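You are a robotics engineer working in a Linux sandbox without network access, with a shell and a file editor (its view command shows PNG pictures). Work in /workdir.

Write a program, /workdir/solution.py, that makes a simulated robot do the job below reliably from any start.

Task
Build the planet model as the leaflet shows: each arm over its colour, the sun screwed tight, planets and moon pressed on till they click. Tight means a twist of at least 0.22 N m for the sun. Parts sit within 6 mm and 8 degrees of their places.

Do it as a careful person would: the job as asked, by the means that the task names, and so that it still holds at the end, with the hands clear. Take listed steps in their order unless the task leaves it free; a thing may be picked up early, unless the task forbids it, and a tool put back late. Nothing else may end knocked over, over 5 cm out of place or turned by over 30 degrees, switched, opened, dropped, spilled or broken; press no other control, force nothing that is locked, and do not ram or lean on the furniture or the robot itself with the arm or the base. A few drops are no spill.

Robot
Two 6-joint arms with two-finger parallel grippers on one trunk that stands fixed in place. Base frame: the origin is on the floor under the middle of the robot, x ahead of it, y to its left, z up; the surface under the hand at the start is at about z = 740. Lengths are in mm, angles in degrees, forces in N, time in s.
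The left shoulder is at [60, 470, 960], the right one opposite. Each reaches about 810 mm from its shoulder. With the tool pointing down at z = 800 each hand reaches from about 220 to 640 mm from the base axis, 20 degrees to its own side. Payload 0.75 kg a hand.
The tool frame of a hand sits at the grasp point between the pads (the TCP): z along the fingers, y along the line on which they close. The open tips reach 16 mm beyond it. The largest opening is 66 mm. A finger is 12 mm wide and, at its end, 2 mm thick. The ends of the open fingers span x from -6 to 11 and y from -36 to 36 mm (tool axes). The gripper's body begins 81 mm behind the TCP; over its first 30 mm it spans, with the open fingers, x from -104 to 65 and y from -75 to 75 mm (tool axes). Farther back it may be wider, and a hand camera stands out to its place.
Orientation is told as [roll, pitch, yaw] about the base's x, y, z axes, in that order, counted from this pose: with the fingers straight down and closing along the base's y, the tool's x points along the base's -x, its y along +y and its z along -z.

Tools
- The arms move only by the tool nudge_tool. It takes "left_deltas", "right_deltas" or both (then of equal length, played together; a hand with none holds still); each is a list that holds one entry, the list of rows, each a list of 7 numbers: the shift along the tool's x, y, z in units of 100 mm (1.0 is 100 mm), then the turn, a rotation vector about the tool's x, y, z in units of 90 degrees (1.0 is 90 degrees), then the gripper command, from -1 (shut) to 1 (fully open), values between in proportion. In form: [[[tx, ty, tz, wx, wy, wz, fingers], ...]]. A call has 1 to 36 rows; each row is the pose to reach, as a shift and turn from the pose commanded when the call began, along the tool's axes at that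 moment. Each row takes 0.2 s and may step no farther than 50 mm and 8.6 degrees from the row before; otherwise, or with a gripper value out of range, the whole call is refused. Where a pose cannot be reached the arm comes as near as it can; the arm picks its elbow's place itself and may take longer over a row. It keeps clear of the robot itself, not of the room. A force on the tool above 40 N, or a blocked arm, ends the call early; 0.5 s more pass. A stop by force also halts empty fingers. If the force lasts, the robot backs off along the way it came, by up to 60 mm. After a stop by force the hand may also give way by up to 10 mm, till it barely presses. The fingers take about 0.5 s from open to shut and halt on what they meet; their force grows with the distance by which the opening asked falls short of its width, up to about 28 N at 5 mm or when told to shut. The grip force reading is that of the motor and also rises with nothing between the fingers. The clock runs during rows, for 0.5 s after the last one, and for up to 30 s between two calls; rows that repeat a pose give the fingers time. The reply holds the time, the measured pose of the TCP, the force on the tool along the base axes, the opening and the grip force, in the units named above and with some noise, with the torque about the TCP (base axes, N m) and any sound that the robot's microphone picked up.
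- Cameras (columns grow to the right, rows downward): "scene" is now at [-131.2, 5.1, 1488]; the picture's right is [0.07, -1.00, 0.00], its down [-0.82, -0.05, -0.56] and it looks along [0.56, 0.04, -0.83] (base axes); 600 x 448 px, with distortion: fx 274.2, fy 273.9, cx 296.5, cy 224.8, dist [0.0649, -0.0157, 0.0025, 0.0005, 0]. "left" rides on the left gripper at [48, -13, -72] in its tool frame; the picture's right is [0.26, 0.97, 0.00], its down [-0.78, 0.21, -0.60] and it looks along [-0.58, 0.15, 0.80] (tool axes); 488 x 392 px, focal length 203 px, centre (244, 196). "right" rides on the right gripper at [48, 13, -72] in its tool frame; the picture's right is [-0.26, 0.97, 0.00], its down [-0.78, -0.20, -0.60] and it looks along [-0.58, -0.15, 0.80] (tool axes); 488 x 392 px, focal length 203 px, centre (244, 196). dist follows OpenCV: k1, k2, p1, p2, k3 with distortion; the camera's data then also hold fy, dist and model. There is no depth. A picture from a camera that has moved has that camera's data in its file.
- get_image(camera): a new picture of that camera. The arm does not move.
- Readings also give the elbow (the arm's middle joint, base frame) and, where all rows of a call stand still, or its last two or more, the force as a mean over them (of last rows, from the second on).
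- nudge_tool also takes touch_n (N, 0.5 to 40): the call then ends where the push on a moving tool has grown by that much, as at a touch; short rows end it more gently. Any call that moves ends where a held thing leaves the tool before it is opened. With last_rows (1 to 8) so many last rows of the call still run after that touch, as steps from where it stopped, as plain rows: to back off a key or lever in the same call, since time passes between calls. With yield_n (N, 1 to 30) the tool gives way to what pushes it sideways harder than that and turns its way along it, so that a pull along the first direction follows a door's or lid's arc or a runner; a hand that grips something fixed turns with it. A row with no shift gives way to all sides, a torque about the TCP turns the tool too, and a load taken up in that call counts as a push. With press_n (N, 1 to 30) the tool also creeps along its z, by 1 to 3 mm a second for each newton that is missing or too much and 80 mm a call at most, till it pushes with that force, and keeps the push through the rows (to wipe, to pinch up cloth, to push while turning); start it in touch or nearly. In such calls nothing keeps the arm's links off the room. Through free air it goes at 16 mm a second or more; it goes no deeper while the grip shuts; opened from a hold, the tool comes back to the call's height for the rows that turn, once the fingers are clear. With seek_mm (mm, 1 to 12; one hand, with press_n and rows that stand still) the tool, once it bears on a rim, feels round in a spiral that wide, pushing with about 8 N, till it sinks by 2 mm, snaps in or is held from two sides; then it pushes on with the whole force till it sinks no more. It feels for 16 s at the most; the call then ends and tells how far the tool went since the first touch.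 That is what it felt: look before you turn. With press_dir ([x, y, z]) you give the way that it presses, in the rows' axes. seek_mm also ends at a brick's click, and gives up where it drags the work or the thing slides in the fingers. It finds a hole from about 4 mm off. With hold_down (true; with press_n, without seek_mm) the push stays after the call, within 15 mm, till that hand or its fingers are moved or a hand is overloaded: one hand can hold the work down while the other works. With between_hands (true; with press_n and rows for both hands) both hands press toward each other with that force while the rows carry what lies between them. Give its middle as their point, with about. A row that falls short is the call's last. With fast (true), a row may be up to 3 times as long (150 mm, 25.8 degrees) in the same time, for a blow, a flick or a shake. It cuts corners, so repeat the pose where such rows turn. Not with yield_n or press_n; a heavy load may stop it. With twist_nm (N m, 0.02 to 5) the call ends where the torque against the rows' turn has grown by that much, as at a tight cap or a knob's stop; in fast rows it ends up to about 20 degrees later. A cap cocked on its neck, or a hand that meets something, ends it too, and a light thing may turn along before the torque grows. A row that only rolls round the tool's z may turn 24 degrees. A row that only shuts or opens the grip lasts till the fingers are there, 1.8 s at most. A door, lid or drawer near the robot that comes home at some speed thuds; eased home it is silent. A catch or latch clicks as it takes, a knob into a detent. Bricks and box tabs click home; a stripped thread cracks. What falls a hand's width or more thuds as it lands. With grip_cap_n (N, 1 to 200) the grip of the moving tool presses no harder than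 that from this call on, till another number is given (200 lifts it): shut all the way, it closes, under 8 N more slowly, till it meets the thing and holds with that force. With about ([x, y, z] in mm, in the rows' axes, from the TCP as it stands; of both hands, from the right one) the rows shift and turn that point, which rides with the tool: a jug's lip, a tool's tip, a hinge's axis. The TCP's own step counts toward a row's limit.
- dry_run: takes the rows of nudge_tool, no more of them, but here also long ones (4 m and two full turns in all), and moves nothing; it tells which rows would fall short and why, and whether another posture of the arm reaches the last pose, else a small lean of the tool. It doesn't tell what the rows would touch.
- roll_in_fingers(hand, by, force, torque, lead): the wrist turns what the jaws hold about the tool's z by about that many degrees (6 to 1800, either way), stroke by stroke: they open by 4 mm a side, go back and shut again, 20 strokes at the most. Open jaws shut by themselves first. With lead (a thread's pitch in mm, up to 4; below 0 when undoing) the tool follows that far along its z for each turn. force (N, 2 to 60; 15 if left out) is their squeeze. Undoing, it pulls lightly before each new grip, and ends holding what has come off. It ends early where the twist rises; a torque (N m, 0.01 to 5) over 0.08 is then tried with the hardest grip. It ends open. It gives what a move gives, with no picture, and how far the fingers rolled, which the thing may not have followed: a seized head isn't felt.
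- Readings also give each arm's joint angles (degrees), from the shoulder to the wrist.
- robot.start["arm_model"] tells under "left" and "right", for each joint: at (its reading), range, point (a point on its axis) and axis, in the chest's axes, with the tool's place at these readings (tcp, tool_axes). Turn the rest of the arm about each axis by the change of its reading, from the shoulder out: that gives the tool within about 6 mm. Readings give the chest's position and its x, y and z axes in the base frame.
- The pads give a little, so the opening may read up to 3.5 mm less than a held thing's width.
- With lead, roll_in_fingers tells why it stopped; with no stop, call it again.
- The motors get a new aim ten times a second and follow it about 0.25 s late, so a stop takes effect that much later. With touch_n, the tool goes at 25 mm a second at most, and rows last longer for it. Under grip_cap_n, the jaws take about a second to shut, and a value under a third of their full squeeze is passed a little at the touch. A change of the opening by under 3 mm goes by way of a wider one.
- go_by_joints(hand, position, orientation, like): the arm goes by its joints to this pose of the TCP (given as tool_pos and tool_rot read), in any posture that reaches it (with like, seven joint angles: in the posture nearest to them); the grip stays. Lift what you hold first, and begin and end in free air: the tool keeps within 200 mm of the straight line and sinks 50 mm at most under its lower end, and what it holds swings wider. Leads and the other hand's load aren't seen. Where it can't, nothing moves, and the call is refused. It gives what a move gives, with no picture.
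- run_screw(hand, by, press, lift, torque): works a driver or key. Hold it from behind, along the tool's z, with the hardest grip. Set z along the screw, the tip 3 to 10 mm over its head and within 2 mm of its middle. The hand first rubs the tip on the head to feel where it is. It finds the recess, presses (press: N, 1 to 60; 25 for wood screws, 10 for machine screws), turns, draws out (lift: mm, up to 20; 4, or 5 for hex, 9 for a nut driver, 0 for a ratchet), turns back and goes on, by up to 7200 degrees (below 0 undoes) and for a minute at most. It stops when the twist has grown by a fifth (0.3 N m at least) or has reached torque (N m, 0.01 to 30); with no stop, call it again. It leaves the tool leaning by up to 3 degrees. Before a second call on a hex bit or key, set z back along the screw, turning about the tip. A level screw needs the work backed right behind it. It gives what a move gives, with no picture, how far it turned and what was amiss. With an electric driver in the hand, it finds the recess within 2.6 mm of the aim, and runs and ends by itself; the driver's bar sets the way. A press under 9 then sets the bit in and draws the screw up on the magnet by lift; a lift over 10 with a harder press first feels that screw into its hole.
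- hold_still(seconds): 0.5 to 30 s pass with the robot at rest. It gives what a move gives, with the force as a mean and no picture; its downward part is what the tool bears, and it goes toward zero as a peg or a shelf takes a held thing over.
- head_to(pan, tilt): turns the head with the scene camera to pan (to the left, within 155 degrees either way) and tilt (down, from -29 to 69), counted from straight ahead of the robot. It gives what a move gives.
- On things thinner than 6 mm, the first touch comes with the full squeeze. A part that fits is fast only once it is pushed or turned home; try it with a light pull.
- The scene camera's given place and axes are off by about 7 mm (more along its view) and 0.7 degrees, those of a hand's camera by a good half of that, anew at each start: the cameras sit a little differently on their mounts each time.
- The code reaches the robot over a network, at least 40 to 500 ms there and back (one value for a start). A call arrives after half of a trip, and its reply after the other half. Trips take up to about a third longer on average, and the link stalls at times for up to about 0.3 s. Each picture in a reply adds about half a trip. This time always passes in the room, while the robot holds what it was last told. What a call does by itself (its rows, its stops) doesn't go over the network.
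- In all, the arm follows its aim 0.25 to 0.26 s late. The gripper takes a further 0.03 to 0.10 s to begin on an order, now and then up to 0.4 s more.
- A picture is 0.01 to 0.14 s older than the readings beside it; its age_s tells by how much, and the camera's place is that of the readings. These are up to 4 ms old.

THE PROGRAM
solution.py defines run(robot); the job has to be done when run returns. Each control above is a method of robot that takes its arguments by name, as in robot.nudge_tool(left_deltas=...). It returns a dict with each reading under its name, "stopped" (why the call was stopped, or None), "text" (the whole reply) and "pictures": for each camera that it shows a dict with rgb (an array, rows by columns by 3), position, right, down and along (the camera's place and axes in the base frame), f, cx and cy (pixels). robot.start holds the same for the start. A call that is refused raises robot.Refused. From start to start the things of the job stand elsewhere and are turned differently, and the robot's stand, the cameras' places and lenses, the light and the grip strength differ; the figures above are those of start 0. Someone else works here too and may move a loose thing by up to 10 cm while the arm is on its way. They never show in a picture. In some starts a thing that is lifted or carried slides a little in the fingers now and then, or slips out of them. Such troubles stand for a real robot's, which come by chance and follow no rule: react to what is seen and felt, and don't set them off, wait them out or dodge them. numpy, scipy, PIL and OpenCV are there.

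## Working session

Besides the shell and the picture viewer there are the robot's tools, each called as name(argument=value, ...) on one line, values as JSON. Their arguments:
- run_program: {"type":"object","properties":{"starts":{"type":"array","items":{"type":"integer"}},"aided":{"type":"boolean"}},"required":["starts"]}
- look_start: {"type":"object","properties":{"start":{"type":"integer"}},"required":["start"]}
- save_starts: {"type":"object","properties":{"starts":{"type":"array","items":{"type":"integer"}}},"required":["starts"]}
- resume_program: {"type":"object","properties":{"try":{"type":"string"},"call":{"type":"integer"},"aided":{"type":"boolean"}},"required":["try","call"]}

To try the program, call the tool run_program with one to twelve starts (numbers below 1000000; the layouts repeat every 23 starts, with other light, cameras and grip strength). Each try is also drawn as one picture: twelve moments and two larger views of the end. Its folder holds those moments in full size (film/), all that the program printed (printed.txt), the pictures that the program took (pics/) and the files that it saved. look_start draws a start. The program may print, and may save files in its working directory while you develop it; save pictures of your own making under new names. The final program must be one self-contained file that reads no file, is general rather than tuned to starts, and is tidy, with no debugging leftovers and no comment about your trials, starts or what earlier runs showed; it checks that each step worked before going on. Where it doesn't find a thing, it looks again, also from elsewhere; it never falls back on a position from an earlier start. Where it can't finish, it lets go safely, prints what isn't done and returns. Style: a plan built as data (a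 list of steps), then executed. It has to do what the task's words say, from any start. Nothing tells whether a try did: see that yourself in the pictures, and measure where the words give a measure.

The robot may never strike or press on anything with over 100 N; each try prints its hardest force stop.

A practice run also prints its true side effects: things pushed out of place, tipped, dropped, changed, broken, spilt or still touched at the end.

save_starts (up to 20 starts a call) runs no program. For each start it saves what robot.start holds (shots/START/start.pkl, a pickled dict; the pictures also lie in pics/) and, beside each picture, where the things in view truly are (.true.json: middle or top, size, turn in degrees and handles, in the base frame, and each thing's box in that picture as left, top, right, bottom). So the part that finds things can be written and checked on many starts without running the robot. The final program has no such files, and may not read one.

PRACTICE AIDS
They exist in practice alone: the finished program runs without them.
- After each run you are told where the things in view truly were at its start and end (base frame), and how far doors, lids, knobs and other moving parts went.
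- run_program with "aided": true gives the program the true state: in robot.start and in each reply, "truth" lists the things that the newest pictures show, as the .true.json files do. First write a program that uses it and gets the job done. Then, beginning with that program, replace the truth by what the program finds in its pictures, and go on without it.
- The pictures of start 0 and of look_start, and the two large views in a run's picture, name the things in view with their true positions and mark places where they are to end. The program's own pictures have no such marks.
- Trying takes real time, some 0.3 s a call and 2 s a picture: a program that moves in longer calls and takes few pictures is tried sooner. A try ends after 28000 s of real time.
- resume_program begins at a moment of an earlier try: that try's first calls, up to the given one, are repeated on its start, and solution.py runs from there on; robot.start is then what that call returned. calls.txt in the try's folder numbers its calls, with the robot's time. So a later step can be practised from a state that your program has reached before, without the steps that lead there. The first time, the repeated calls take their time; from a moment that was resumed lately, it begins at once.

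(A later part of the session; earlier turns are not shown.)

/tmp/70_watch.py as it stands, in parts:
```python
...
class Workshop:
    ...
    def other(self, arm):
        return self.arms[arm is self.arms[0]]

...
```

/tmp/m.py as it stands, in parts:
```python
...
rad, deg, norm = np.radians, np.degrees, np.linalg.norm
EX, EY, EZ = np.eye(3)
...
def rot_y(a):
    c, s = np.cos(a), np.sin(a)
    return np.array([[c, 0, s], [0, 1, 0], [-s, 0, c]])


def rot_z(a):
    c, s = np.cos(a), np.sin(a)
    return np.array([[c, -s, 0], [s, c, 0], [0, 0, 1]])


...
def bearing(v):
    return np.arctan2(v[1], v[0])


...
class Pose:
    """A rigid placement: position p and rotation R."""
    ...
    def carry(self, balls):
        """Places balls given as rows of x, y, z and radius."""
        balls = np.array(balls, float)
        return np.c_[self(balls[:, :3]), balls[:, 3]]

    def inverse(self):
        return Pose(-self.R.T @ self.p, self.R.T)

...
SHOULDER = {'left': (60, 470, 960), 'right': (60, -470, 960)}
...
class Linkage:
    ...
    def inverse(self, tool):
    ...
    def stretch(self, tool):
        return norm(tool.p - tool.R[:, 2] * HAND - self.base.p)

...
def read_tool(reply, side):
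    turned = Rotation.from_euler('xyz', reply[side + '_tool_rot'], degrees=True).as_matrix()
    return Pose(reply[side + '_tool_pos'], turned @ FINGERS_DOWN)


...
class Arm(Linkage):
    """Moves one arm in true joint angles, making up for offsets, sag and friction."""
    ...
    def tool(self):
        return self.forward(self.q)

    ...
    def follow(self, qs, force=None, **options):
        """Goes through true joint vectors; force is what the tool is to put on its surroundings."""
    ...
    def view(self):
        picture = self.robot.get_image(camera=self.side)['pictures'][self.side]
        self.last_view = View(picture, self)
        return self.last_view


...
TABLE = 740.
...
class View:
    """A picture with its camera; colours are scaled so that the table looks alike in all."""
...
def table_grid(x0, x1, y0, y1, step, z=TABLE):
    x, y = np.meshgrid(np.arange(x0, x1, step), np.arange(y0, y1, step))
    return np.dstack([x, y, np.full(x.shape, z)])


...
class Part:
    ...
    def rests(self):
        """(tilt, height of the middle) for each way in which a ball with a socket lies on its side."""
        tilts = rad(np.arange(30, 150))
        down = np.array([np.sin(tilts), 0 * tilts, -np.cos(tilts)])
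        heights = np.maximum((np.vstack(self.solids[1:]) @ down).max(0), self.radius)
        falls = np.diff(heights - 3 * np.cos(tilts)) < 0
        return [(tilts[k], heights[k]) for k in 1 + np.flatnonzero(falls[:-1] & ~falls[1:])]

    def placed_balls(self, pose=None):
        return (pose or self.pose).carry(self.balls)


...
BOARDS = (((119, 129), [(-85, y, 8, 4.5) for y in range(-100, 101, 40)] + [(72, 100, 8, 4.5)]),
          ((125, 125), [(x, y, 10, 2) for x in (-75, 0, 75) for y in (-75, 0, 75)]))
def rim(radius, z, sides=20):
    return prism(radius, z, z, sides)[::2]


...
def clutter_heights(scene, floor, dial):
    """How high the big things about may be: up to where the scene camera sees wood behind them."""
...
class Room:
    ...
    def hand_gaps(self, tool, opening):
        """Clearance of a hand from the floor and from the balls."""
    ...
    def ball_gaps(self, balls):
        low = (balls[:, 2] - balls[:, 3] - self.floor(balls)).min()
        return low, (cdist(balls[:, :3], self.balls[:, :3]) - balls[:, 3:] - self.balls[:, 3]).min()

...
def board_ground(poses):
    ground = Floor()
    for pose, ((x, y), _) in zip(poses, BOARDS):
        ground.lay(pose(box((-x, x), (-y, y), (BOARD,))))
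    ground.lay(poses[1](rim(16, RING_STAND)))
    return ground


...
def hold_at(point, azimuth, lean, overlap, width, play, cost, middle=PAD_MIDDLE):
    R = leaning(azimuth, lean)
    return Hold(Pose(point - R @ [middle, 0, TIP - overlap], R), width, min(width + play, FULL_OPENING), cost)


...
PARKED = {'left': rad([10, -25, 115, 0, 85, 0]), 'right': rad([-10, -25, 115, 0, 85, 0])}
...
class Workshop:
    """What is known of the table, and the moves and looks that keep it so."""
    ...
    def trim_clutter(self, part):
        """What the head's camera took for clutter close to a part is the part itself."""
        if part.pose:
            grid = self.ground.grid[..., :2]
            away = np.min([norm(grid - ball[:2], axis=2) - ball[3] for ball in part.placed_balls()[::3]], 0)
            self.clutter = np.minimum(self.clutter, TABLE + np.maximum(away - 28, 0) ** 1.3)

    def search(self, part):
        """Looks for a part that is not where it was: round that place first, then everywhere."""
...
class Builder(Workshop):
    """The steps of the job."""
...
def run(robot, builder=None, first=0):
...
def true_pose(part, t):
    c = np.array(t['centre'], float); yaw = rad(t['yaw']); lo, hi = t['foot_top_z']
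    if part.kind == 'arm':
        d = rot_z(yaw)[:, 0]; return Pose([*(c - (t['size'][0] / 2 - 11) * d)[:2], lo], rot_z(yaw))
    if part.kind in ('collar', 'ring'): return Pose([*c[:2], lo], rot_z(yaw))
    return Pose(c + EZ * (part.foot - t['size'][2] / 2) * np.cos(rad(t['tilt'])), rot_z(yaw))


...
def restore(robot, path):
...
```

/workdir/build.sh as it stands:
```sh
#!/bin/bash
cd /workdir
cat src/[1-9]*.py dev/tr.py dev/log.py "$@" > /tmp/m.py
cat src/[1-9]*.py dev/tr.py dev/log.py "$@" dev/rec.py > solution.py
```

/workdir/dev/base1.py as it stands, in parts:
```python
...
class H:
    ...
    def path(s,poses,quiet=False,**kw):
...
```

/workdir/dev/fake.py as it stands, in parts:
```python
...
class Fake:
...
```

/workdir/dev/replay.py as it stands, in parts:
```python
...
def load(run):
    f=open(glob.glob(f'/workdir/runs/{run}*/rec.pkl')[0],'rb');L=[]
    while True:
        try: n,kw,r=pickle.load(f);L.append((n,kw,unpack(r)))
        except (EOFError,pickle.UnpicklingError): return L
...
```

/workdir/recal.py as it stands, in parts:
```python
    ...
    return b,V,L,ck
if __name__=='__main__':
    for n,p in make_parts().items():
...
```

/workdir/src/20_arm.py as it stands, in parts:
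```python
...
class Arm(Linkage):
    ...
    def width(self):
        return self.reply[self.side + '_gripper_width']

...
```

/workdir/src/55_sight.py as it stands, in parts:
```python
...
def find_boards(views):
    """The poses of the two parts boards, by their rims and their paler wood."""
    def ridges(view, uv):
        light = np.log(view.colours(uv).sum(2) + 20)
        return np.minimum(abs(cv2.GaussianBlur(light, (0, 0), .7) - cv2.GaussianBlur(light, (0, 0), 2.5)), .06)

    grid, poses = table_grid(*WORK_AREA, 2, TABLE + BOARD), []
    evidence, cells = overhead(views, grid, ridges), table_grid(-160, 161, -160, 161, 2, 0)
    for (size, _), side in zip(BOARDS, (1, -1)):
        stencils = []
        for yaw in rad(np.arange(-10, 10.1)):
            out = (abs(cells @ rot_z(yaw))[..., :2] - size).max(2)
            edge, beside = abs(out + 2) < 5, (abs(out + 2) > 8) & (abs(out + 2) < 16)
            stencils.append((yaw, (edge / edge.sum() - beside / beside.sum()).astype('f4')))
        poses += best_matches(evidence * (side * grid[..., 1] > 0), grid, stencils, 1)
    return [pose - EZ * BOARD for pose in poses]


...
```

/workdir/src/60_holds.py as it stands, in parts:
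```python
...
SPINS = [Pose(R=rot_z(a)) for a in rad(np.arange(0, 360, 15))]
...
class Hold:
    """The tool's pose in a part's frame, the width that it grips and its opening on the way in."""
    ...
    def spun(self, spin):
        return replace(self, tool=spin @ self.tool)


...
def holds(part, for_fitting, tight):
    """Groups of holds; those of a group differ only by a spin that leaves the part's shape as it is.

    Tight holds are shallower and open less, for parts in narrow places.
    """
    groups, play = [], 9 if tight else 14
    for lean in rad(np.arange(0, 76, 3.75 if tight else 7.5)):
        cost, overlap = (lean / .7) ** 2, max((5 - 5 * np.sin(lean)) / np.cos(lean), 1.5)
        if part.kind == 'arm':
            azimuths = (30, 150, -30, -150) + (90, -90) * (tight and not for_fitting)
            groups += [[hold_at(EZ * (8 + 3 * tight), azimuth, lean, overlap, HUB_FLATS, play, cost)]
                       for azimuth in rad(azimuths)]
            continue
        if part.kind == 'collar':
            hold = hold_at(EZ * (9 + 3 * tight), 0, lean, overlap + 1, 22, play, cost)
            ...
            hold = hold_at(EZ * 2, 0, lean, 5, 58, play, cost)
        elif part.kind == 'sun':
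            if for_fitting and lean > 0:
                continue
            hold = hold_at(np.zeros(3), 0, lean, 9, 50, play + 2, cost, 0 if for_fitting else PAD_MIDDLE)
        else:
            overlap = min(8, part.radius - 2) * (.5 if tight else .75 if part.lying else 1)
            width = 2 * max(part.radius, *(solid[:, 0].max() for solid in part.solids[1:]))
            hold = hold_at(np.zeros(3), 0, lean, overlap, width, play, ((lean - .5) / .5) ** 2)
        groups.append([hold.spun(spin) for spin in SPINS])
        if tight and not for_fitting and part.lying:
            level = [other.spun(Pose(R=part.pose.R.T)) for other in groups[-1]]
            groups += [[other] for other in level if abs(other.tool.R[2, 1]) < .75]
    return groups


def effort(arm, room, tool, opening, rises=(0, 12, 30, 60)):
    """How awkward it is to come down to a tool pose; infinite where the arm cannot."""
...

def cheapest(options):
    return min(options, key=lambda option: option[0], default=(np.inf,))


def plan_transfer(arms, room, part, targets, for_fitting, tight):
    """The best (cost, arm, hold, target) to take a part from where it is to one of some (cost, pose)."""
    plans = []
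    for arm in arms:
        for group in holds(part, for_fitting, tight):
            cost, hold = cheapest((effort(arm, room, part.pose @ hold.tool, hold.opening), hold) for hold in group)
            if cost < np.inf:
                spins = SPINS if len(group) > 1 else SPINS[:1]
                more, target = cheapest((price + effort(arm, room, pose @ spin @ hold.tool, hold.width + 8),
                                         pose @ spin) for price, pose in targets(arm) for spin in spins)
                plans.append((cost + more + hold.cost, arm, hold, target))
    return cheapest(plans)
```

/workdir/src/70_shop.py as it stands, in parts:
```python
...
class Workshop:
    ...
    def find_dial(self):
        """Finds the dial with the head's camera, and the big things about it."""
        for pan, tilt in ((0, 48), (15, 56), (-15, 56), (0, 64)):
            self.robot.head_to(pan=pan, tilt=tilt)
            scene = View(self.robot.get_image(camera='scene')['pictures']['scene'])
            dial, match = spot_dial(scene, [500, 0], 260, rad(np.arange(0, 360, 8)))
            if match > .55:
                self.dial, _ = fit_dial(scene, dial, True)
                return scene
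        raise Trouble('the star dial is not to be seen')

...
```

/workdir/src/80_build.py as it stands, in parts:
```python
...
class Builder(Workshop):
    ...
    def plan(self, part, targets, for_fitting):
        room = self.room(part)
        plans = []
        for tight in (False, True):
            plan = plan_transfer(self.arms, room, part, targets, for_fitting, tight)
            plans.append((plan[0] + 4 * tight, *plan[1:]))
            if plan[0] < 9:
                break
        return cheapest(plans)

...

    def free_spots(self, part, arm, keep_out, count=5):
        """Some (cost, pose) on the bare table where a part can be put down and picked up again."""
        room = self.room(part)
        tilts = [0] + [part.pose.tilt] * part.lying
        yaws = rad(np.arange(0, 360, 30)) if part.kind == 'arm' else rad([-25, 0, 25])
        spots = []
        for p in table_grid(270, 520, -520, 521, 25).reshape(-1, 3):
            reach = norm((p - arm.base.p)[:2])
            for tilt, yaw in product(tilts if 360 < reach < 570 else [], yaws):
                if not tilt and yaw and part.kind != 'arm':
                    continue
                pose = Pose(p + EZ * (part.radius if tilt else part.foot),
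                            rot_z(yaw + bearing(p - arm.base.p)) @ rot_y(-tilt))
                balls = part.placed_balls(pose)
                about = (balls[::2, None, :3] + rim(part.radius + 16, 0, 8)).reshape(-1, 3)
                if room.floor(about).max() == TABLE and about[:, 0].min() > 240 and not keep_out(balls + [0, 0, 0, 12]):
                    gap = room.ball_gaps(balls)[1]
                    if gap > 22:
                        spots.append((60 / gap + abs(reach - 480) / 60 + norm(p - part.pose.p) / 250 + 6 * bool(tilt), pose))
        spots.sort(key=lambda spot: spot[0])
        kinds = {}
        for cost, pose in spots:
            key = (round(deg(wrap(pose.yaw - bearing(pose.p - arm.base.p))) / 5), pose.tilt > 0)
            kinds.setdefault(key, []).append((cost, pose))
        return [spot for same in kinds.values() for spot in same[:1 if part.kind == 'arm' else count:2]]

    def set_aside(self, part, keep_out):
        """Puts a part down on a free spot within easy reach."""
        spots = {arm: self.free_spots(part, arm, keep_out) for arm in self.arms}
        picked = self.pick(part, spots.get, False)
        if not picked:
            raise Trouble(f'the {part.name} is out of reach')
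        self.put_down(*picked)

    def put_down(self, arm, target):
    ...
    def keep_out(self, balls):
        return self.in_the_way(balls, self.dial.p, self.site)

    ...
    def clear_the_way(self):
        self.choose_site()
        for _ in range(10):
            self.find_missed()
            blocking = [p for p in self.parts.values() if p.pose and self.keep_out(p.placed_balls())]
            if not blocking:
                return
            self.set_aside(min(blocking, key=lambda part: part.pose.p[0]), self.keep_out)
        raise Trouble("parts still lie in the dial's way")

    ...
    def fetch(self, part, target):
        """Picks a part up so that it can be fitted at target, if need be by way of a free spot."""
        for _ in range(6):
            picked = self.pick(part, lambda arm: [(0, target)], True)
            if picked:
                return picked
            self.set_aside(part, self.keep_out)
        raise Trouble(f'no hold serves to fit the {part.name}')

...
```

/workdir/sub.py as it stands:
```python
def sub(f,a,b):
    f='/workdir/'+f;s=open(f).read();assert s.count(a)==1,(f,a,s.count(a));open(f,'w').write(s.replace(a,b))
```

```bash
cd /workdir && grep -l "free_spots\|\.plan(" t*.py; cat dev/fake.py | head -70; ls shots/3 shots/3/pics
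```

```text
# kinematic stand-in for checking plans without the simulator
import pickle,numpy as np
from scipy.spatial.transform import Rotation
class Fake:
    class Refused(Exception): pass
    def __init__(s,m,start):
        s.m=m;s.start=pickle.load(open(f'/workdir/shots/{start}/start.pkl','rb'));s.T={k:m.read_tool(s.start,k) for k in('left','right')};s.t=0;s.n=0;s.zmin=1e9
        s.M={k:s.T[k].inverse()@m.read_camera(s.start['pictures'][k]) for k in s.T}
    def rep(s):
        r=dict(s.start,stopped=None,text='')
        for k,T in s.T.items(): r[k+'_tool_pos']=T.p;r[k+'_tool_rot']=Rotation.from_matrix(T.R@s.m.FINGERS_DOWN).as_euler('xyz',degrees=True)
        return r
    def nudge_tool(s,**kw):
        for k in s.T:
            if k+'_deltas' in kw:
                T=s.T[k]
                for d in kw[k+'_deltas'][0]:
                    d=np.array(d);s.T[k]=T@s.m.Pose(d[:3]*100,s.m.turn(d[3:6]*np.pi/2));s.t+=.2;s.zmin=min(s.zmin,s.T[k].p[2])
        s.t+=.7;return s.rep()
    def head_to(s,**kw): return s.rep()
    def go_by_joints(s,**kw): return s.rep()
    def get_image(s,camera):
        s.n+=1;p=dict(s.start['pictures'][camera])
        if camera!='scene':
            C=s.T[camera]@s.M[camera];p.update(position=C.p,right=C.R[:,0],down=C.R[:,1],along=C.R[:,2])
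        return {'pictures':{camera:p}}
shots/3:
pics
start.pkl

shots/3/pics:
000_left.json
000_left.png
000_left.true.json
000_right.json
000_right.png
000_right.true.json
000_scene.json
000_scene.png
000_scene.true.json
```

```bash
cd /workdir && cat > sim.py <<'E'
# runs the plan on an ideal stand-in with perfect sight, to test the planning
import sys,time,pickle,json,glob,io,contextlib;sys.path[:0]=['/tmp','dev'];import m;from m import *;from fake import Fake
m.Arm.lead=lambda s,q:np.zeros((2,6))
m.examine=lambda part,guess,*a:(guess,.9);m.refit=lambda part,pose,*a:(pose,.9);m.fit_held=lambda part,held,*a:(held,.9)
m.find_pin=lambda v,top,r:(top,.5);m.Builder.check_dial=lambda s,v:True;m.Workshop.review=lambda s,v:v
m.Workshop.sight_dial=lambda *a:None;m.Workshop.recalibrate=lambda s:None
class Ideal(Fake):
    n=0
    def rep(s):
        r=Fake.rep(s)
        for a in s.b.arms:
            p=a.load;w=max(a.opening,(2*max(p.radius,*(x[:,0].max() for x in p.solids[1:])) if p and p.kind=='planet' else 2*p.radius if p else 50.6 if s.b.parts['sun'].fitted and norm(a.tool.p-s.b.parts['sun'].pose.p)<16 else 10 if norm((a.tool.p-s.b.dial.p)[:2])<20 else 0))
            r[a.side+'_gripper_width']=w;r[a.side+'_torque']=[0,0,.5*(s.b.screwed>rad(1700))]
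            if p and p.kind=='planet' and s.rng.random()<.15: r['heard']='snap'
            if not p and a.opening==0 and a is s.b.working and s.rng.random()<.2: r['heard']='snap'
        return r
def setup(layout,seed=0,lie=0.):
    R=Ideal(m,layout);b=Builder(R);R.b=b;rng=R.rng=np.random.default_rng(seed+100*layout);T={}
    for f in glob.glob(f'shots/{layout}/pics/*.true.json'):
        J=json.load(open(f))
        for t in J['things'] if isinstance(J,dict) else J: T[t['name']+('' if t['name']!='parts board' else 'LR'[t['centre'][1]<0])]=t
    t=T['star dial'];b.dial=Pose([*t['centre'][:2],760.5],rot_z(rad(t['yaw'])));b.dial_places=[b.dial]
    boards=[Pose([*T['parts board'+k]['centre'][:2],740],rot_z(rad((T['parts board'+k]['yaw']+45)%90-45))) if 'parts board'+k in T else Pose([520,y,740]) for k,y in (('L',400),('R',-400))]
    b.ground=board_ground(boards);b.pegs=np.vstack([pose.carry(pegs) for pose,(_,pegs) in zip(boards,BOARDS)])
    for n,p in b.parts.items():
        if n not in T: print('unseen',layout,n);p.pose=Pose([300,-330-40*len(n)%90,740+p.foot]);continue
        p.pose=true_pose(p,T[n])
        if p.foot and (T[n]['tilt']>20 or rng.random()<lie and b.ground(p.pose.p)==740):
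            tilt,h=p.rests[0];p.pose=Pose([*p.pose.p[:2],b.ground(p.pose.p)+h],rot_z(rng.uniform(0,7))@rot_y(tilt))
    b.clutter=clutter_heights(View(R.start['pictures']['scene']),b.ground,b.dial)
    for p in b.parts.values(): b.trim_clutter(p)
    for a in b.arms: a.follow([PARKED[a.side]]);a.view()
    return R,b
if __name__=='__main__':
    for layout in eval(sys.argv[1]):
      for seed in eval(sys.argv[2]):
        R,b=setup(layout,seed,float(sys.argv[3]));out=io.StringIO();t=time.time();m.LOGF[0]=None;m.checkpoint=lambda *a:None
        lying={n:(p.pose.p.round().tolist(),round(deg(p.pose.yaw))) for n,p in b.parts.items() if p.lying}
        with contextlib.redirect_stdout(out): m.run(R,b,1)
        L=out.getvalue().split('\n');open(f'v/sim_{layout}_{seed}.txt','w').write(out.getvalue())
        print(layout,seed,f'{time.time()-t:.0f}s robot {R.t:.0f}s picks',sum(' plan ' in l for l in L),'maxcost',max(float(re.search(r'(left|right) (\S+)',l)[2]) for l in L if ' plan ' in l),lying,sorted({l[:70] for l in L if l.startswith('While')}),L[-2][:60],flush=True)
E
export OMP_NUM_THREADS=1 OPENBLAS_NUM_THREADS=1; timeout 570 python3 sim.py "[3,6,11,16]" "[0]" 0 > v/a.txt 2>&1 & timeout 570 python3 sim.py "[5,10,13,18]" "[0]" 0 > v/b.txt 2>&1; wait; cat v/a.txt v/b.txt
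```

```text
unseen 3 sun
Traceback (most recent call last):
  File "/workdir/sim.py", line 39, in <module>
    with contextlib.redirect_stdout(out): m.run(R,b,1)
                                          ~~~~~^^^^^^^
  File "/tmp/m.py", line 1955, in run
    if not carry_out(builder, *step):
           ~~~~~~~~~^^^^^^^^^^^^^^^^
  File "/tmp/m.py", line 1937, in carry_out
    action(builder, *arguments)
    ~~~~~~^^^^^^^^^^^^^^^^^^^^^
  File "/tmp/m.py", line 1807, in screw_on
    torque = self.stroke(arm, idles)
  File "/tmp/m.py", line 1783, in stroke
    idles += [arm.twist] * free
             ~~~~~~~~~~~~^~~~~~
TypeError: can't multiply sequence by non-int of type 'numpy.bool'
unseen 5 sun
5 0 6s robot 264s picks 4 maxcost 4.1 {'grey planet': ([392.0, -300.0, 748.0], -31)} ['While trying to put on the red arm: the red arm is out of reach.'] Not done: put on the red arm; put on the blue arm; put on th
unseen 10 sun
Traceback (most recent call last):
  File "/workdir/sim.py", line 39, in <module>
    with contextlib.redirect_stdout(out): m.run(R,b,1)
                                          ~~~~~^^^^^^^
  File "/tmp/m.py", line 1955, in run
    if not carry_out(builder, *step):
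           ~~~~~~~~~^^^^^^^^^^^^^^^^
  File "/tmp/m.py", line 1937, in carry_out
    action(builder, *arguments)
    ~~~~~~^^^^^^^^^^^^^^^^^^^^^
  File "/tmp/m.py", line 1807, in screw_on
    torque = self.stroke(arm, idles)
  File "/tmp/m.py", line 1783, in stroke
    idles += [arm.twist] * free
             ~~~~~~~~~~~~^~~~~~
TypeError: can't multiply sequence by non-int of type 'numpy.bool'
```

```bash
cd /workdir && python3 - <<'E'
from sub import sub
sub('src/80_build.py',"            idles += [arm.twist] * free\n","            if free:\n                idles.append(arm.twist)\n")
E
./build.sh; grep -h "found sun" runs/0[12]*/log.txt | cut -c1-60; python3 - <<'E'
import json,glob
for l in range(23):
    T={}
    for f in glob.glob(f'/workdir/shots/{l}/pics/*.true.json'):
        J=json.load(open(f))
        for t in J['things'] if isinstance(J,dict) else J: T[t['name']+('' if t['name']!='parts board' else 'LR'[t['centre'][1]<0])]=t
    print(l,len(T),T.get('sun',{}).get('centre'),[(T[k]['centre'][:2],T[k]['yaw']) for k in T if 'board' in k],T['star dial']['centre'][:2],T['red arm']['centre'][:2],T['red arm']['yaw'])
E
cat v/sim_5_0.txt | grep -v "dip\|lower" | cut -c1-150 | head -30
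```

```text
 167 found sun [ 624.8 -411.   780.5] [0. 0.] 0.86 
 169 found sun [ 638.3 -459.6  780.7] [0. 0.] 0.77 
 183 found sun [ 441.4 -218.8  786.1] [0. 0.] 0.92 [err [ 0.
 187 found sun [ 376.2 -391.   780.5] [0. 0.] 0.87 
 190 found sun [ 475.  -387.3  780.7] [0. 0.] 0.83 
 193 found sun [ 603.7 -237.3  786.4] [0. 0.] 0.87 
 194 found sun [ 609.  -499.   779.5] [0. 0.] 0.9 
 185 found sun [ 477.6 -293.5  786.3] [0. 0.] 0.93 [err [-1.
0 16 None [] [527.0, 41.0] [616.0, 251.0] 90.0
1 16 None [] [575.0, -20.0] [394.0, 124.0] -10.0
2 16 None [] [567.0, 46.0] [501.0, 233.0] -36.0
3 16 None [] [450.0, 23.0] [486.0, 330.0] 0.0
4 16 None [] [508.0, 33.0] [486.0, 330.0] 0.0
5 16 None [] [526.0, 17.0] [393.0, 452.0] -178.0
6 16 None [] [525.0, 30.0] [489.0, 332.0] 0.0
7 16 None [] [525.0, -70.0] [388.0, 385.0] -121.0
8 16 None [] [547.0, -69.0] [486.0, 230.0] 0.0
9 16 [311.0, -266.0, 773.0] [] [535.0, 12.0] [352.0, 289.0] 135.0
10 16 None [] [536.0, -50.0] [486.0, 230.0] 0.0
11 16 None [] [543.0, 40.0] [486.0, 330.0] 0.0
12 16 None [] [518.0, 23.0] [502.0, 328.0] 2.0
13 16 None [] [529.0, -6.0] [486.0, 330.0] 0.0
14 16 None [] [568.0, 3.0] [486.0, 330.0] 0.0
15 16 [379.0, -435.0, 773.0] [] [526.0, -57.0] [486.0, 230.0] 0.0
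16 16 [632.0, -130.0, 779.0] [([527.0, -196.0], -93.0)] [562.0, 82.0] [500.0, 377.0] 1.0
17 16 [541.0, -153.0, 779.0] [] [456.0, 30.0] [645.0, 178.0] 79.0
18 16 [479.0, -289.0, 779.0] [] [628.0, 72.0] [536.0, 380.0] 0.0
19 16 [347.0, -162.0, 773.0] [] [522.0, 33.0] [486.0, 330.0] 0.0
20 16 None [] [574.0, 4.0] [371.0, 283.0] -67.0
21 16 None [] [421.0, -83.0] [486.0, 230.0] 0.0
22 16 None [] [549.0, -59.0] [486.0, 230.0] 0.0
   1 site [345.    0.  760.5] 2.36
   2 plan red planet right 2.7 [ 53.  49.  72.  11.  47. -40.] [ 41.  36.  97. -14.  35.  44.] lean 15
   2   seen [0. 0. 0.] [-94.   0.] 0.9 
   2   grip 17.0 [2.5 0.  9.8] [2.5 0.  9.8]
   2   held [0. 0. 0.] [0. 0. 0.] 0.9 
   2   held [0. 0. 0.] [0. 0. 0.] 0.9 
   2   down [-1.6 -1.  -3. ] [-1.2 -0.4  0.1]
   2 plan green planet right 2.9 [50. 42. 84. -1. 46.  6.] [ 49.  34. 100.  -8.  41.  53.] lean 8
   2   seen [0. 0. 0.] [-1.  0.] 0.9 
   2   grip 20 [ 2.5 -0.   8.3] [ 2.5 -0.   8.3]
   2   held [0. 0. 0.] [0. 0. 0.] 0.9 
   2   held [0. 0. 0.] [0. 0. 0.] 0.9 
   2   down [-1.1 -0.9 -2.6] [-1.2 -0.4  0.1]
   3 slide left 1.0 [-43.  57.  46.  -7.  55.  17.] [-59.  35.  88.   1.  34.  -3.]
   3   slid 10 [-17.1  -6.5  -3. ] [ 1.2 -0.4 -1. ]
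   3 slide left 1.0 [-61.  48.  60.   0.  72.  -4.] [-59.  49.  58.   0.  72.  -2.]
   3   slid 10 [21.1 12.   1. ] [ 1.2 -0.4 -1. ]
   4 slide right 1.0 [58. 55. 47.  0. 78. -5.] [59. 49. 58.  0. 72. -4.]
   4   slid 10 [-13.3   1.2  -4.2] [-1.2 -0.4  0.1]
   4 slide right 1.0 [60. 48. 61.  0. 71. -3.] [59. 49. 58.  0. 72. -4.]
   4   slid 10 [20.3 -9.4  2.3] [-1.2 -0.4  0.1]
   5 slide left 1.0 [-58.  54.  49.   0.  77.  -1.] [-59.  49.  58.   0.  72.  -2.]
   5   slid 10 [-14.6  -2.3  -4. ] [ 1.2 -0.4 -1. ]
   5 plan yellow arm left 3.1 [-14.  26. 117.  -4.  30.  20.] [-60.  45.  73.   1.  54.  -4.] lean 8
   5   seen [0. 0. 0.] [0. 0.] 0.9 
   5   grip 21.6 [ 3.5  0.  19.8] [ 3.5  0.  19.8]
   5   held [0. 0. 0.] [0. 0. 0.] 0.9 
   5   held [0. 0. 0.] [0. 0. 0.] 0.9 
   5    peck [0. 0.] [-0.2  0.2 -7.5] [ 1.2 -0.4 -1. ] False 
   5   seat [-1.4  2.5 -6.6] [ 1.2 -0.4 -1. ] 21.6
```

```bash
cd /workdir && python3 - <<'E'
s=open('sim.py').read()
a=s.index('def setup');b=s.index("if __name__")
s=s[:a]+'''m.Arm.give=lambda s,q,f:0
def setup(run,seed=0,lie=0.):
    d=glob.glob(f'runs/*start{run}')[-1] if isinstance(run,int) else 'runs/'+run;ck=min(glob.glob(d+'/ck_*.pkl'),key=lambda f:int(f.split('_')[-1][:-4]))
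    R=Ideal(m,0);b=restore(R,ck);R.b=b;rng=R.rng=np.random.default_rng(seed+100*int(d.split('start')[1]));b.arms=[Arm(R,s) for s in SHOULDER];b.working=None
    for n,p in b.parts.items():
        if p.kind=='planet' and (p.lying and seed or rng.random()<lie and b.ground(p.pose.p)==740):
            tilt,h=p.rests[0];p.pose=Pose([*p.pose.p[:2],b.ground(p.pose.p)+h],rot_z(rng.uniform(0,7))@rot_y(tilt))
    for a in b.arms: a.follow([PARKED[a.side]]);a.view()
    return R,b
'''+s[b:]
open('sim.py','w').write(s)
E
export OMP_NUM_THREADS=1 OPENBLAS_NUM_THREADS=1; timeout 570 python3 sim.py "[49,51]" "[0,1]" 0 > v/a.txt 2>&1 & timeout 570 python3 sim.py "[56,64]" "[0,1]" 0 > v/b.txt 2>&1; wait; cat v/a.txt v/b.txt
```

```text
49 0 5s robot 793s picks 14 maxcost 4.6 {'orange planet': ([641.0, 5.0, 757.0], -109), 'grey planet': ([571.0, -390.0, 754.0], -102)} ['While trying to press on the orange planet: the orange planet is out o'] Not done: press on the orange planet; press on the red plane
49 1 5s robot 773s picks 14 maxcost 5.2 {'orange planet': ([641.0, 5.0, 760.0], 56), 'grey planet': ([571.0, -390.0, 748.0], 81)} ['While trying to press on the orange planet: the orange planet is out o'] Not done: press on the orange planet; press on the red plane
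51 0 9s robot 990s picks 20 maxcost 9.1 {'grey planet': ([389.0, -297.0, 748.0], 144)} [] The planet model is built.
51 1 8s robot 962s picks 20 maxcost 9.5 {'grey planet': ([389.0, -297.0, 748.0], -132)} [] The planet model is built.
56 0 7s robot 940s picks 20 maxcost 6.3 {'orange planet': ([278.0, -462.0, 760.0], 10), 'white moon': ([508.0, -201.0, 750.0], 90)} [] The planet model is built.
56 1 7s robot 943s picks 20 maxcost 6.9 {'orange planet': ([278.0, -462.0, 760.0], -160), 'white moon': ([508.0, -201.0, 746.0], -123)} [] The planet model is built.
64 0 8s robot 913s picks 20 maxcost 5.4 {'yellow planet': ([561.0, -356.0, 758.0], 171), 'blue planet': ([374.0, -181.0, 750.0], -1)} [] The planet model is built.
64 1 8s robot 952s picks 20 maxcost 4.4 {'yellow planet': ([561.0, -356.0, 758.0], 14), 'blue planet': ([374.0, -181.0, 751.0], 30)} [] The planet model is built.
```

```bash
cd /workdir && python3 - <<'E'
from sub import sub
f='src/60_holds.py'
sub(f,"for lean in rad(np.arange(0, 76, 3.75 if tight else 7.5)):","for lean in rad(np.arange(-45 * part.lying, 76, 3.75 if tight else 7.5)):")
sub(f,"width, play, ((lean - .5) / .5) ** 2)","width, play, (2 * lean - .6) ** 2 * for_fitting)")
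sub(f,'''        if tight and not for_fitting and part.lying:
            level = [other.spun(Pose(R=part.pose.R.T)) for other in groups[-1]]
            groups += [[other] for other in level if abs(other.tool.R[2, 1]) < .75]
''','''        if tight and part.lying:
            level = [other.spun(Pose(R=part.pose.R.T)) for other in groups[-1]]
            groups.append([other for other in level if abs(other.tool.R[2, 1]) < .7])
''')
sub(f,'''            cost, hold = cheapest((effort(arm, room, part.pose @ hold.tool, hold.opening), hold) for hold in group)
            if cost < np.inf:
                spins = SPINS if len(group) > 1 else SPINS[:1]
                more, target = cheapest((price + effort(arm, room, pose @ spin @ hold.tool, hold.width + 8),
                                         pose @ spin) for price, pose in targets(arm) for spin in spins)
                plans.append((cost + more + hold.cost, arm, hold, target))
''','''            cost, hold = cheapest((effort(arm, room, part.pose @ hold.tool, hold.opening), hold) for hold in group)
            if cost < np.inf:
                more, target = best_target(arm, room, part, hold, targets(arm))
                plans.append((cost + more + hold.cost, arm, hold, target))
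''')
sub(f,'''def cheapest(options):
    return min(options, key=lambda option: option[0], default=(np.inf,))
''','''def cheapest(options):
    return min(options, key=lambda option: option[0], default=(np.inf, None))


def best_target(arm, room, part, hold, targets):
    """The best of some (cost, pose) for a held part; a round one may be spun about the vertical."""
    poses = [(cost, Pose(pose.p, spin.R @ pose.R)) for cost, pose in targets
             for spin in (SPINS[:1] if part.kind == 'arm' else SPINS)]
    return cheapest((cost + effort(arm, room, pose @ hold.tool, hold.width + 8), pose) for cost, pose in poses)
''')
f='src/80_build.py'
s=open(f).read()
a=s.index('    def free_spots');b=s.index('    def set_aside')
s=s[:a]+'''    def free_spots(self, part, arm):
        """Some (cost, pose) on the bare table where a part can be put down and picked up again."""
        room, spots = self.room(part), {}
        for p in table_grid(270, 520, -520, 521, 25).reshape(-1, 3):
            reach = norm((p - arm.base.p)[:2])
            for yaw in range(0, 360, 30 if part.kind == 'arm' else 360) if 360 < reach < 570 else ():
                pose = Pose(p + EZ * part.foot, rot_z(rad(yaw) + bearing(p - arm.base.p)))
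                balls = part.placed_balls(pose)
                about = (balls[::2, None, :3] + rim(part.radius + 16, 0, 8)).reshape(-1, 3)
                if room.floor(about).max() == TABLE and about[:, 0].min() > 240:
                    gap = room.ball_gaps(balls)[1]
                    if gap > 22 and not self.keep_out(balls + [0, 0, 0, 12]):
                        cost = 60 / gap + abs(reach - 470) / 60 + norm(p - part.pose.p) / 250
                        spots.setdefault((yaw, 0 if part.kind == 'arm' else reach // 50), []).append((cost, pose))
        spots = [cheapest(alike) for alike in spots.values()]
        if part.foot and part.lying:
            spots += [(cost + 6, Pose(pose.p + EZ * (part.rests[0][1] - part.foot), part.pose.R))
                      for cost, pose in spots]
        return spots

'''+s[b:]
open(f,'w').write(s)
sub(f,"def set_aside(self, part, keep_out):","def set_aside(self, part):")
sub(f,"self.free_spots(part, arm, keep_out) for","self.free_spots(part, arm) for")
sub(f,"self.set_aside(min(blocking, key=lambda part: part.pose.p[0]), self.keep_out)","self.set_aside(min(blocking, key=lambda part: part.pose.p[0]))")
sub(f,"self.set_aside(part, self.keep_out)","self.set_aside(part)")
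sub(f,'''            room = self.room(part)
            cost, *spot = cheapest((price + effort(arm, room, pose @ spin @ arm.held.inverse(), arm.width + 10), pose @ spin)
                                   for price, pose in self.free_spots(part, arm, self.keep_out)
                                   for spin in (SPINS[:1] if part.kind == 'arm' else SPINS))
            self.put_down(arm, *spot)
''','''            hold = Hold(arm.held.inverse(), arm.width, arm.width)
            self.put_down(arm, best_target(arm, self.room(part), part, hold, self.free_spots(part, arm))[1])
''')
E
./build.sh
export OMP_NUM_THREADS=1 OPENBLAS_NUM_THREADS=1; timeout 570 python3 sim.py "[49,51]" "range(5)" .7 > v/a.txt 2>&1 & timeout 570 python3 sim.py "[56,64]" "range(5)" .7 > v/b.txt 2>&1; wait; cat v/a.txt v/b.txt | sed 's/{.*}//'
```

```text
49 0 5s robot 826s picks 15 maxcost 8.6  ['While trying to press on the orange planet: the orange planet is out o'] Not done: press on the orange planet; press on the red plane
49 1 4s robot 774s picks 14 maxcost 4.7  ['While trying to press on the orange planet: the orange planet is out o'] Not done: press on the orange planet; press on the red plane
49 2 6s robot 761s picks 15 maxcost 8.7  ['While trying to press on the orange planet: the orange planet is out o'] Not done: press on the orange planet; press on the red plane
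49 3 6s robot 805s picks 15 maxcost 9.0  ['While trying to press on the orange planet: the orange planet is out o'] Not done: press on the orange planet; press on the red plane
49 4 5s robot 792s picks 15 maxcost 4.9  ['While trying to press on the orange planet: the orange planet is out o'] Not done: press on the orange planet; press on the red plane
51 0 11s robot 1104s picks 25 maxcost 9.1  [] The planet model is built.
51 1 6s robot 946s picks 20 maxcost 8.0  [] The planet model is built.
51 2 7s robot 969s picks 21 maxcost 8.2  [] The planet model is built.
51 3 7s robot 929s picks 20 maxcost 8.2  [] The planet model is built.
51 4 8s robot 942s picks 20 maxcost 10.3  [] The planet model is built.
56 0 10s robot 1036s picks 23 maxcost 6.1  [] The planet model is built.
56 1 12s robot 1017s picks 23 maxcost 9.7  [] The planet model is built.
56 2 14s robot 1183s picks 29 maxcost 9.5  ['While trying to press on the grey planet: no hold serves to fit the gr'] The planet model is built.
56 3 13s robot 1199s picks 28 maxcost 9.9  ['While trying to press on the grey planet: no hold serves to fit the gr'] The planet model is built.
56 4 15s robot 1348s picks 32 maxcost 13.3  ['While trying to press on the grey planet: no hold serves to fit the gr'] The planet model is built.
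64 0 8s robot 970s picks 21 maxcost 8.0  [] The planet model is built.
64 1 13s robot 1156s picks 27 maxcost 13.5  ['While trying to press on the grey planet: no hold serves to fit the gr'] The planet model is built.
64 2 10s robot 1041s picks 22 maxcost 7.0  [] The planet model is built.
64 3 8s robot 987s picks 22 maxcost 13.2  [] The planet model is built.
64 4 10s robot 1004s picks 21 maxcost 10.0  [] The planet model is built.
```

```bash
cd /workdir && grep "plan grey pl\|While" v/sim_56_2.txt; cat > t36.py <<'E'
from sim import *
R,b=setup(49);p=b.parts['orange planet'];print(p.pose.p,deg(p.pose.tilt),deg(p.pose.yaw))
for q in b.parts.values():
    if norm(q.pose.p-p.pose.p)<260: print(q.name,q.pose.p)
b.dial=b.dial+np.array([-115,-23,0])
room=b.room(p)
for y in range(-200,201,25): print(y,[int(room.floor([x,y])-740) for x in range(450,760,20)])
for arm in b.arms:
  for lean in range(40,76,4):
    out=[]
    for sw in (-20,-10,0,10,20):
        h=hold_at(p.pose.p,bearing(p.pose.p-arm.base.p)+rad(sw),rad(lean),4,40,9,0)
        out.append((round(arm.stretch(h.tool)),arm.reach(h.tool) is not None,np.round(room.hand_gaps(h.tool,49)).tolist(),round(effort(arm,room,h.tool,49),1)))
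    print(arm.side,lean,out)
E
python3 t36.py | sed 's/np.float64//g'
```

```text
  27 plan grey planet right 9.5 [28. 68. 34.  1. 82. 18.] [39. 42. 85.  1. 57. 14.] lean 75
  28 plan grey planet right 8.1 [39. 42. 85.  2. 56. 14.] [39. 42. 85.  2. 56. 14.] lean 75
  28 plan grey planet right 8.2 [39. 42. 86.  3. 55. 14.] [38. 42. 86.  3. 55. 14.] lean 75
  28 plan grey planet right 8.3 [38. 42. 87.  4. 54. 14.] [38. 42. 87.  4. 54. 14.] lean 75
  28 plan grey planet right 8.5 [38. 42. 87.  6. 53. 14.] [38. 41. 87.  5. 53. 14.] lean 75
  28 plan grey planet right 8.8 [37. 41. 88.  7. 52. 14.] [37. 41. 88.  7. 53. 14.] lean 75
While trying to press on the grey planet: no hold serves to fit the grey planet.
  30 plan grey planet right 7.0 [29. 61. 58. 25. 91. 37.] [ 22.  54.  76.  44.  78. -89.] lean 48
  31 plan grey planet right 1.4 [41. 36. 96. -5. 41. 35.] [ 62.  41.  57.   3.  74. -20.] lean 8
[640.9   5.  757. ] 57.7682809122813 -109.4862955118301
blue arm [582.  206.5 747. ]
orange planet [640.9   5.  757. ]
red planet [ 612.2 -183.2  761.6]
blue planet [ 607.5 -231.   762.9]
brass collar [676.8 195.1 739.1]
-200 [6, 6, 6, 6, 6, 6, 6, 6, 6, 6, 0, 0, 0, 0, 0, 0]
-175 [6, 6, 6, 6, 6, 6, 6, 6, 6, 6, 0, 0, 0, 0, 90, 100]
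-150 [6, 6, 6, 6, 6, 6, 6, 6, 6, 6, 0, 0, 0, 0, 326, 330]
-125 [6, 6, 6, 6, 6, 6, 6, 6, 6, 6, 0, 0, 0, 0, 330, 330]
-100 [0, 0, 0, 0, 0, 0, 0, 0, 0, 0, 0, 0, 0, 0, 330, 330]
-75 [0, 0, 0, 0, 0, 0, 0, 0, 0, 0, 0, 0, 0, 0, 258, 330]
-50 [0, 0, 0, 0, 0, 0, 0, 0, 0, 0, 0, 0, 0, 0, 190, 270]
-25 [0, 0, 0, 0, 0, 0, 0, 0, 0, 0, 0, 0, 0, 0, 145, 228]
0 [0, 0, 0, 0, 0, 0, 0, 0, 0, 0, 0, 0, 0, 0, 126, 210]
25 [0, 0, 0, 0, 0, 0, 0, 0, 0, 0, 0, 0, 0, 0, 134, 218]
50 [0, 0, 0, 0, 0, 0, 0, 0, 0, 0, 0, 0, 0, 0, 169, 250]
75 [0, 0, 0, 0, 0, 0, 0, 0, 0, 0, 0, 0, 0, 0, 228, 305]
100 [0, 0, 0, 0, 0, 0, 0, 0, 0, 0, 0, 0, 0, 0, 269, 320]
125 [0, 0, 0, 0, 0, 0, 0, 0, 0, 0, 0, 0, 0, 0, 172, 228]
150 [0, 0, 0, 0, 0, 0, 0, 0, 0, 0, 0, 0, 0, 0, 96, 158]
175 [0, 0, 0, 0, 0, 0, 0, 0, 0, 0, 0, 0, 0, 0, 47, 113]
200 [6, 6, 6, 6, 6, 6, 6, 6, 6, 6, 0, 0, 0, 0, 33, 100]
left 40 [(621, False, [11.0, 79.0], inf), (613, False, [11.0, 68.0], inf), (611, False, [11.0, 75.0], inf), (613, False, [11.0, 70.0], inf), (621, False, [11.0, 50.0], inf)]
left 44 [(611, False, [11.0, 73.0], inf), (603, False, [11.0, 64.0], inf), (601, False, [11.0, 72.0], inf), (603, False, [11.0, 70.0], inf), (611, False, [11.0, 73.0], inf)]
left 48 [(603, False, [11.0, 63.0], inf), (594, False, [11.0, 55.0], inf), (591, False, [11.0, 68.0], inf), (594, False, [11.0, 63.0], inf), (603, False, [11.0, 62.0], inf)]
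left 52 [(595, False, [11.0, 53.0], inf), (586, False, [11.0, 51.0], inf), (583, False, [11.0, 57.0], inf), (586, False, [11.0, 59.0], inf), (595, False, [11.0, 60.0], inf)]
left 56 [(589, False, [11.0, 43.0], inf), (579, False, [11.0, 45.0], inf), (576, False, [11.0, 42.0], inf), (579, False, [11.0, 45.0], inf), (589, False, [11.0, 57.0], inf)]
left 60 [(584, False, [7.0, 29.0], inf), (573, False, [7.0, 29.0], inf), (570, False, [7.0, 26.0], inf), (573, False, [7.0, 45.0], inf), (584, False, [7.0, 57.0], inf)]
left 64 [(580, False, [-0.0, 12.0], inf), (569, False, [-0.0, 12.0], inf), (565, False, [-0.0, 14.0], inf), (569, False, [-0.0, 45.0], inf), (580, False, [-0.0, 57.0], inf)]
left 68 [(577, False, [-8.0, -2.0], inf), (566, False, [-8.0, -2.0], inf), (562, False, [-8.0, 6.0], inf), (566, False, [-8.0, 45.0], inf), (577, False, [-8.0, 57.0], inf)]
left 72 [(576, False, [-16.0, -5.0], inf), (564, False, [-16.0, -5.0], inf), (560, False, [-16.0, 5.0], inf), (564, False, [-16.0, 44.0], inf), (576, False, [-16.0, 59.0], inf)]
right 40 [(627, False, [11.0, 76.0], inf), (620, False, [11.0, 67.0], inf), (617, False, [11.0, 69.0], inf), (620, False, [11.0, 63.0], inf), (627, False, [11.0, 58.0], inf)]
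right 44 [(618, False, [11.0, 76.0], inf), (610, False, [11.0, 67.0], inf), (607, False, [11.0, 63.0], inf), (610, False, [11.0, 56.0], inf), (618, False, [11.0, 50.0], inf)]
right 48 [(609, False, [11.0, 76.0], inf), (600, False, [11.0, 67.0], inf), (597, False, [11.0, 61.0], inf), (600, False, [11.0, 54.0], inf), (609, False, [11.0, 41.0], inf)]
right 52 [(602, False, [11.0, 76.0], inf), (592, False, [11.0, 60.0], inf), (589, False, [11.0, 53.0], inf), (592, False, [11.0, 54.0], inf), (602, False, [11.0, 38.0], inf)]
right 56 [(595, False, [11.0, 75.0], inf), (585, False, [11.0, 56.0], inf), (582, False, [11.0, 45.0], inf), (585, False, [11.0, 52.0], inf), (595, False, [11.0, 37.0], inf)]
right 60 [(590, False, [7.0, 66.0], inf), (579, False, [7.0, 56.0], inf), (576, False, [7.0, 44.0], inf), (579, False, [7.0, 42.0], inf), (590, False, [7.0, 35.0], inf)]
right 64 [(586, False, [-0.0, 59.0], inf), (575, False, [-0.0, 56.0], inf), (571, False, [-0.0, 44.0], inf), (575, False, [-0.0, 37.0], inf), (586, False, [-0.0, 32.0], inf)]
right 68 [(583, False, [-8.0, 51.0], inf), (572, False, [-8.0, 55.0], inf), (568, False, [-8.0, 39.0], inf), (572, False, [-8.0, 26.0], inf), (583, False, [-8.0, 28.0], inf)]
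right 72 [(582, False, [-16.0, 51.0], inf), (570, False, [-16.0, 52.0], inf), (566, False, [-16.0, 32.0], inf), (570, False, [-16.0, 24.0], inf), (582, False, [-16.0, 27.0], inf)]
```

```bash
cd /workdir && cat > t36.py <<'E'
from sim import *
R,b=setup(49);p=b.parts['orange planet']
for j in R.start['arm_model']['left']['joints'] if 'joints' in R.start['arm_model']['left'] else [R.start['arm_model']['left']]: print(j)
print(deg(b.arms[0].nominal.inverse(read_tool(R.start,'left'))))
for arm in b.arms:
  for lean in range(44,66,4):
    for ov in (4,-3):
        h=hold_at(p.pose.p+[0,0,3],bearing(p.pose.p-arm.base.p),rad(lean),ov,40,9,0)
        print(arm.side,lean,ov,deg(arm.inverse(h.tool)))
for run in ['029_start49','029_start51','029_start56','029_start64']:
    c=restore(None,sorted(glob.glob(f'runs/{run}/ck_1*.pkl'))[-1]);print([deg(a.offset) for a in c.arms])
E
python3 t36.py | sed 's/np.float64//g'; grep -l "out of reach" runs/*/log.txt | head
```

```text
{'at': [50.69, 10.65, 0.0, 84.68, -0.04, 85.51, 50.61], 'range': [[-175.0, 175.0], [-104.0, 70.0], [0.0, 0.0], [2.0, 178.0], [-175.0, 175.0], [-105.0, 126.0], [-175.0, 175.0]], 'point': [[60.0, 470.0, -48.0], [60.0, 470.0, 0.0], [60.0, 470.0, 0.0], [132.2, 381.8, 283.8], [258.3, 227.8, 265.3], [321.4, 150.7, 256.0], [320.5, 151.9, 151.3]], 'axis': [[0.0, 0.0, -1.0], [0.7737, 0.6335, 0.0], [0.0, 0.0, 0.0], [0.7737, 0.6335, 0.0], [-0.6308, 0.7704, 0.0928], [0.7738, 0.6334, 0.0007], [0.0087, -0.0117, 0.9999]], 'slides': [False, False, False, False, False, False, False], 'tcp': [319.8, 153.1, 56.3], 'tool_axes': [[-1.0, 0.0006, 0.0079], [0.0007, 0.9999, 0.0117], [-0.0079, 0.0117, -0.9999]]}
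[-50.7  10.6  84.7   0.1  85.5 -50.7]
left 44 4 [-38.7  75.3  26.9   0.   33.7   0. ]
left 44 -3 [-38.7  71.9  33.    0.   31.1  -0. ]
left 48 4 [-38.7  71.5  36.9   0.   23.6   0. ]
left 48 -3 [-38.7  68.9  41.3   0.   21.8   0. ]
left 52 4 [-38.7  69.5  43.3   0.   15.2  -0. ]
left 52 -3 [-38.7  67.2  47.2   0.   13.6   0. ]
left 56 4 [-38.7  68.5  48.    0.    7.6  -0. ]
left 56 -3 [-38.7  66.4  51.6   0.    6.   -0. ]
left 60 4 [-38.7  68.1  51.4  -0.    0.4  -0. ]
left 60 -3 [ -38.7   66.1   54.9  180.     1.1 -180. ]
left 64 4 [ -38.7   68.3   54.  -180.     6.3  180. ]
left 64 -3 [ -38.7   66.4   57.4 -180.     7.8  180. ]
right 44 4 [39.3 83.  11.3  0.  41.7 -0. ]
right 44 -3 [39.3 75.6 25.4 -0.  35.   0. ]
right 48 4 [39.3 74.4 30.9  0.  26.7  0. ]
right 48 -3 [39.3 71.3 36.4  0.  24.3 -0. ]
right 52 4 [39.3 71.7 38.7 -0.  17.6  0. ]
right 52 -3 [39.3 69.2 43.1  0.  15.7 -0. ]
right 56 4 [39.3 70.3 44.   0.   9.6 -0. ]
right 56 -3 [39.3 68.1 48.   0.   7.9 -0. ]
right 60 4 [39.3 69.8 47.9  0.   2.4  0. ]
right 60 -3 [39.3 67.7 51.6  0.   0.7 -0. ]
right 64 4 [  39.3   69.8   50.6 -180.     4.4  180. ]
right 64 -3 [  39.3   67.8   54.3 -180.     6.1 -180. ]
[array([ 1. ,  0.1, -0.1, -2.8,  0.6,  2.5]), array([-1.3,  0.5,  0.4,  4.4, -0.6, -1.4])]
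[array([ 0.6,  0. ,  0.2, -0.8,  0.5,  2.4]), array([-0.6,  0.4,  0.2,  3.2, -1.5,  0.4])]
[array([ 0.5,  0.2, -0.1, -2.4, -0.6,  0.5]), array([-2.3,  0.1, -0.3,  6. ,  1.5, -0.8])]
[array([ 0.2,  0.1, -0. , -1. , -0.5,  0.1]), array([ 0.7,  0. , -0.2, -2.9,  0.4, -0. ])]
runs/018_start24/log.txt
runs/018_start30/log.txt
runs/024_start25/log.txt
runs/026_start25/log.txt
runs/029_start56/log.txt
runs/029_start64/log.txt
```

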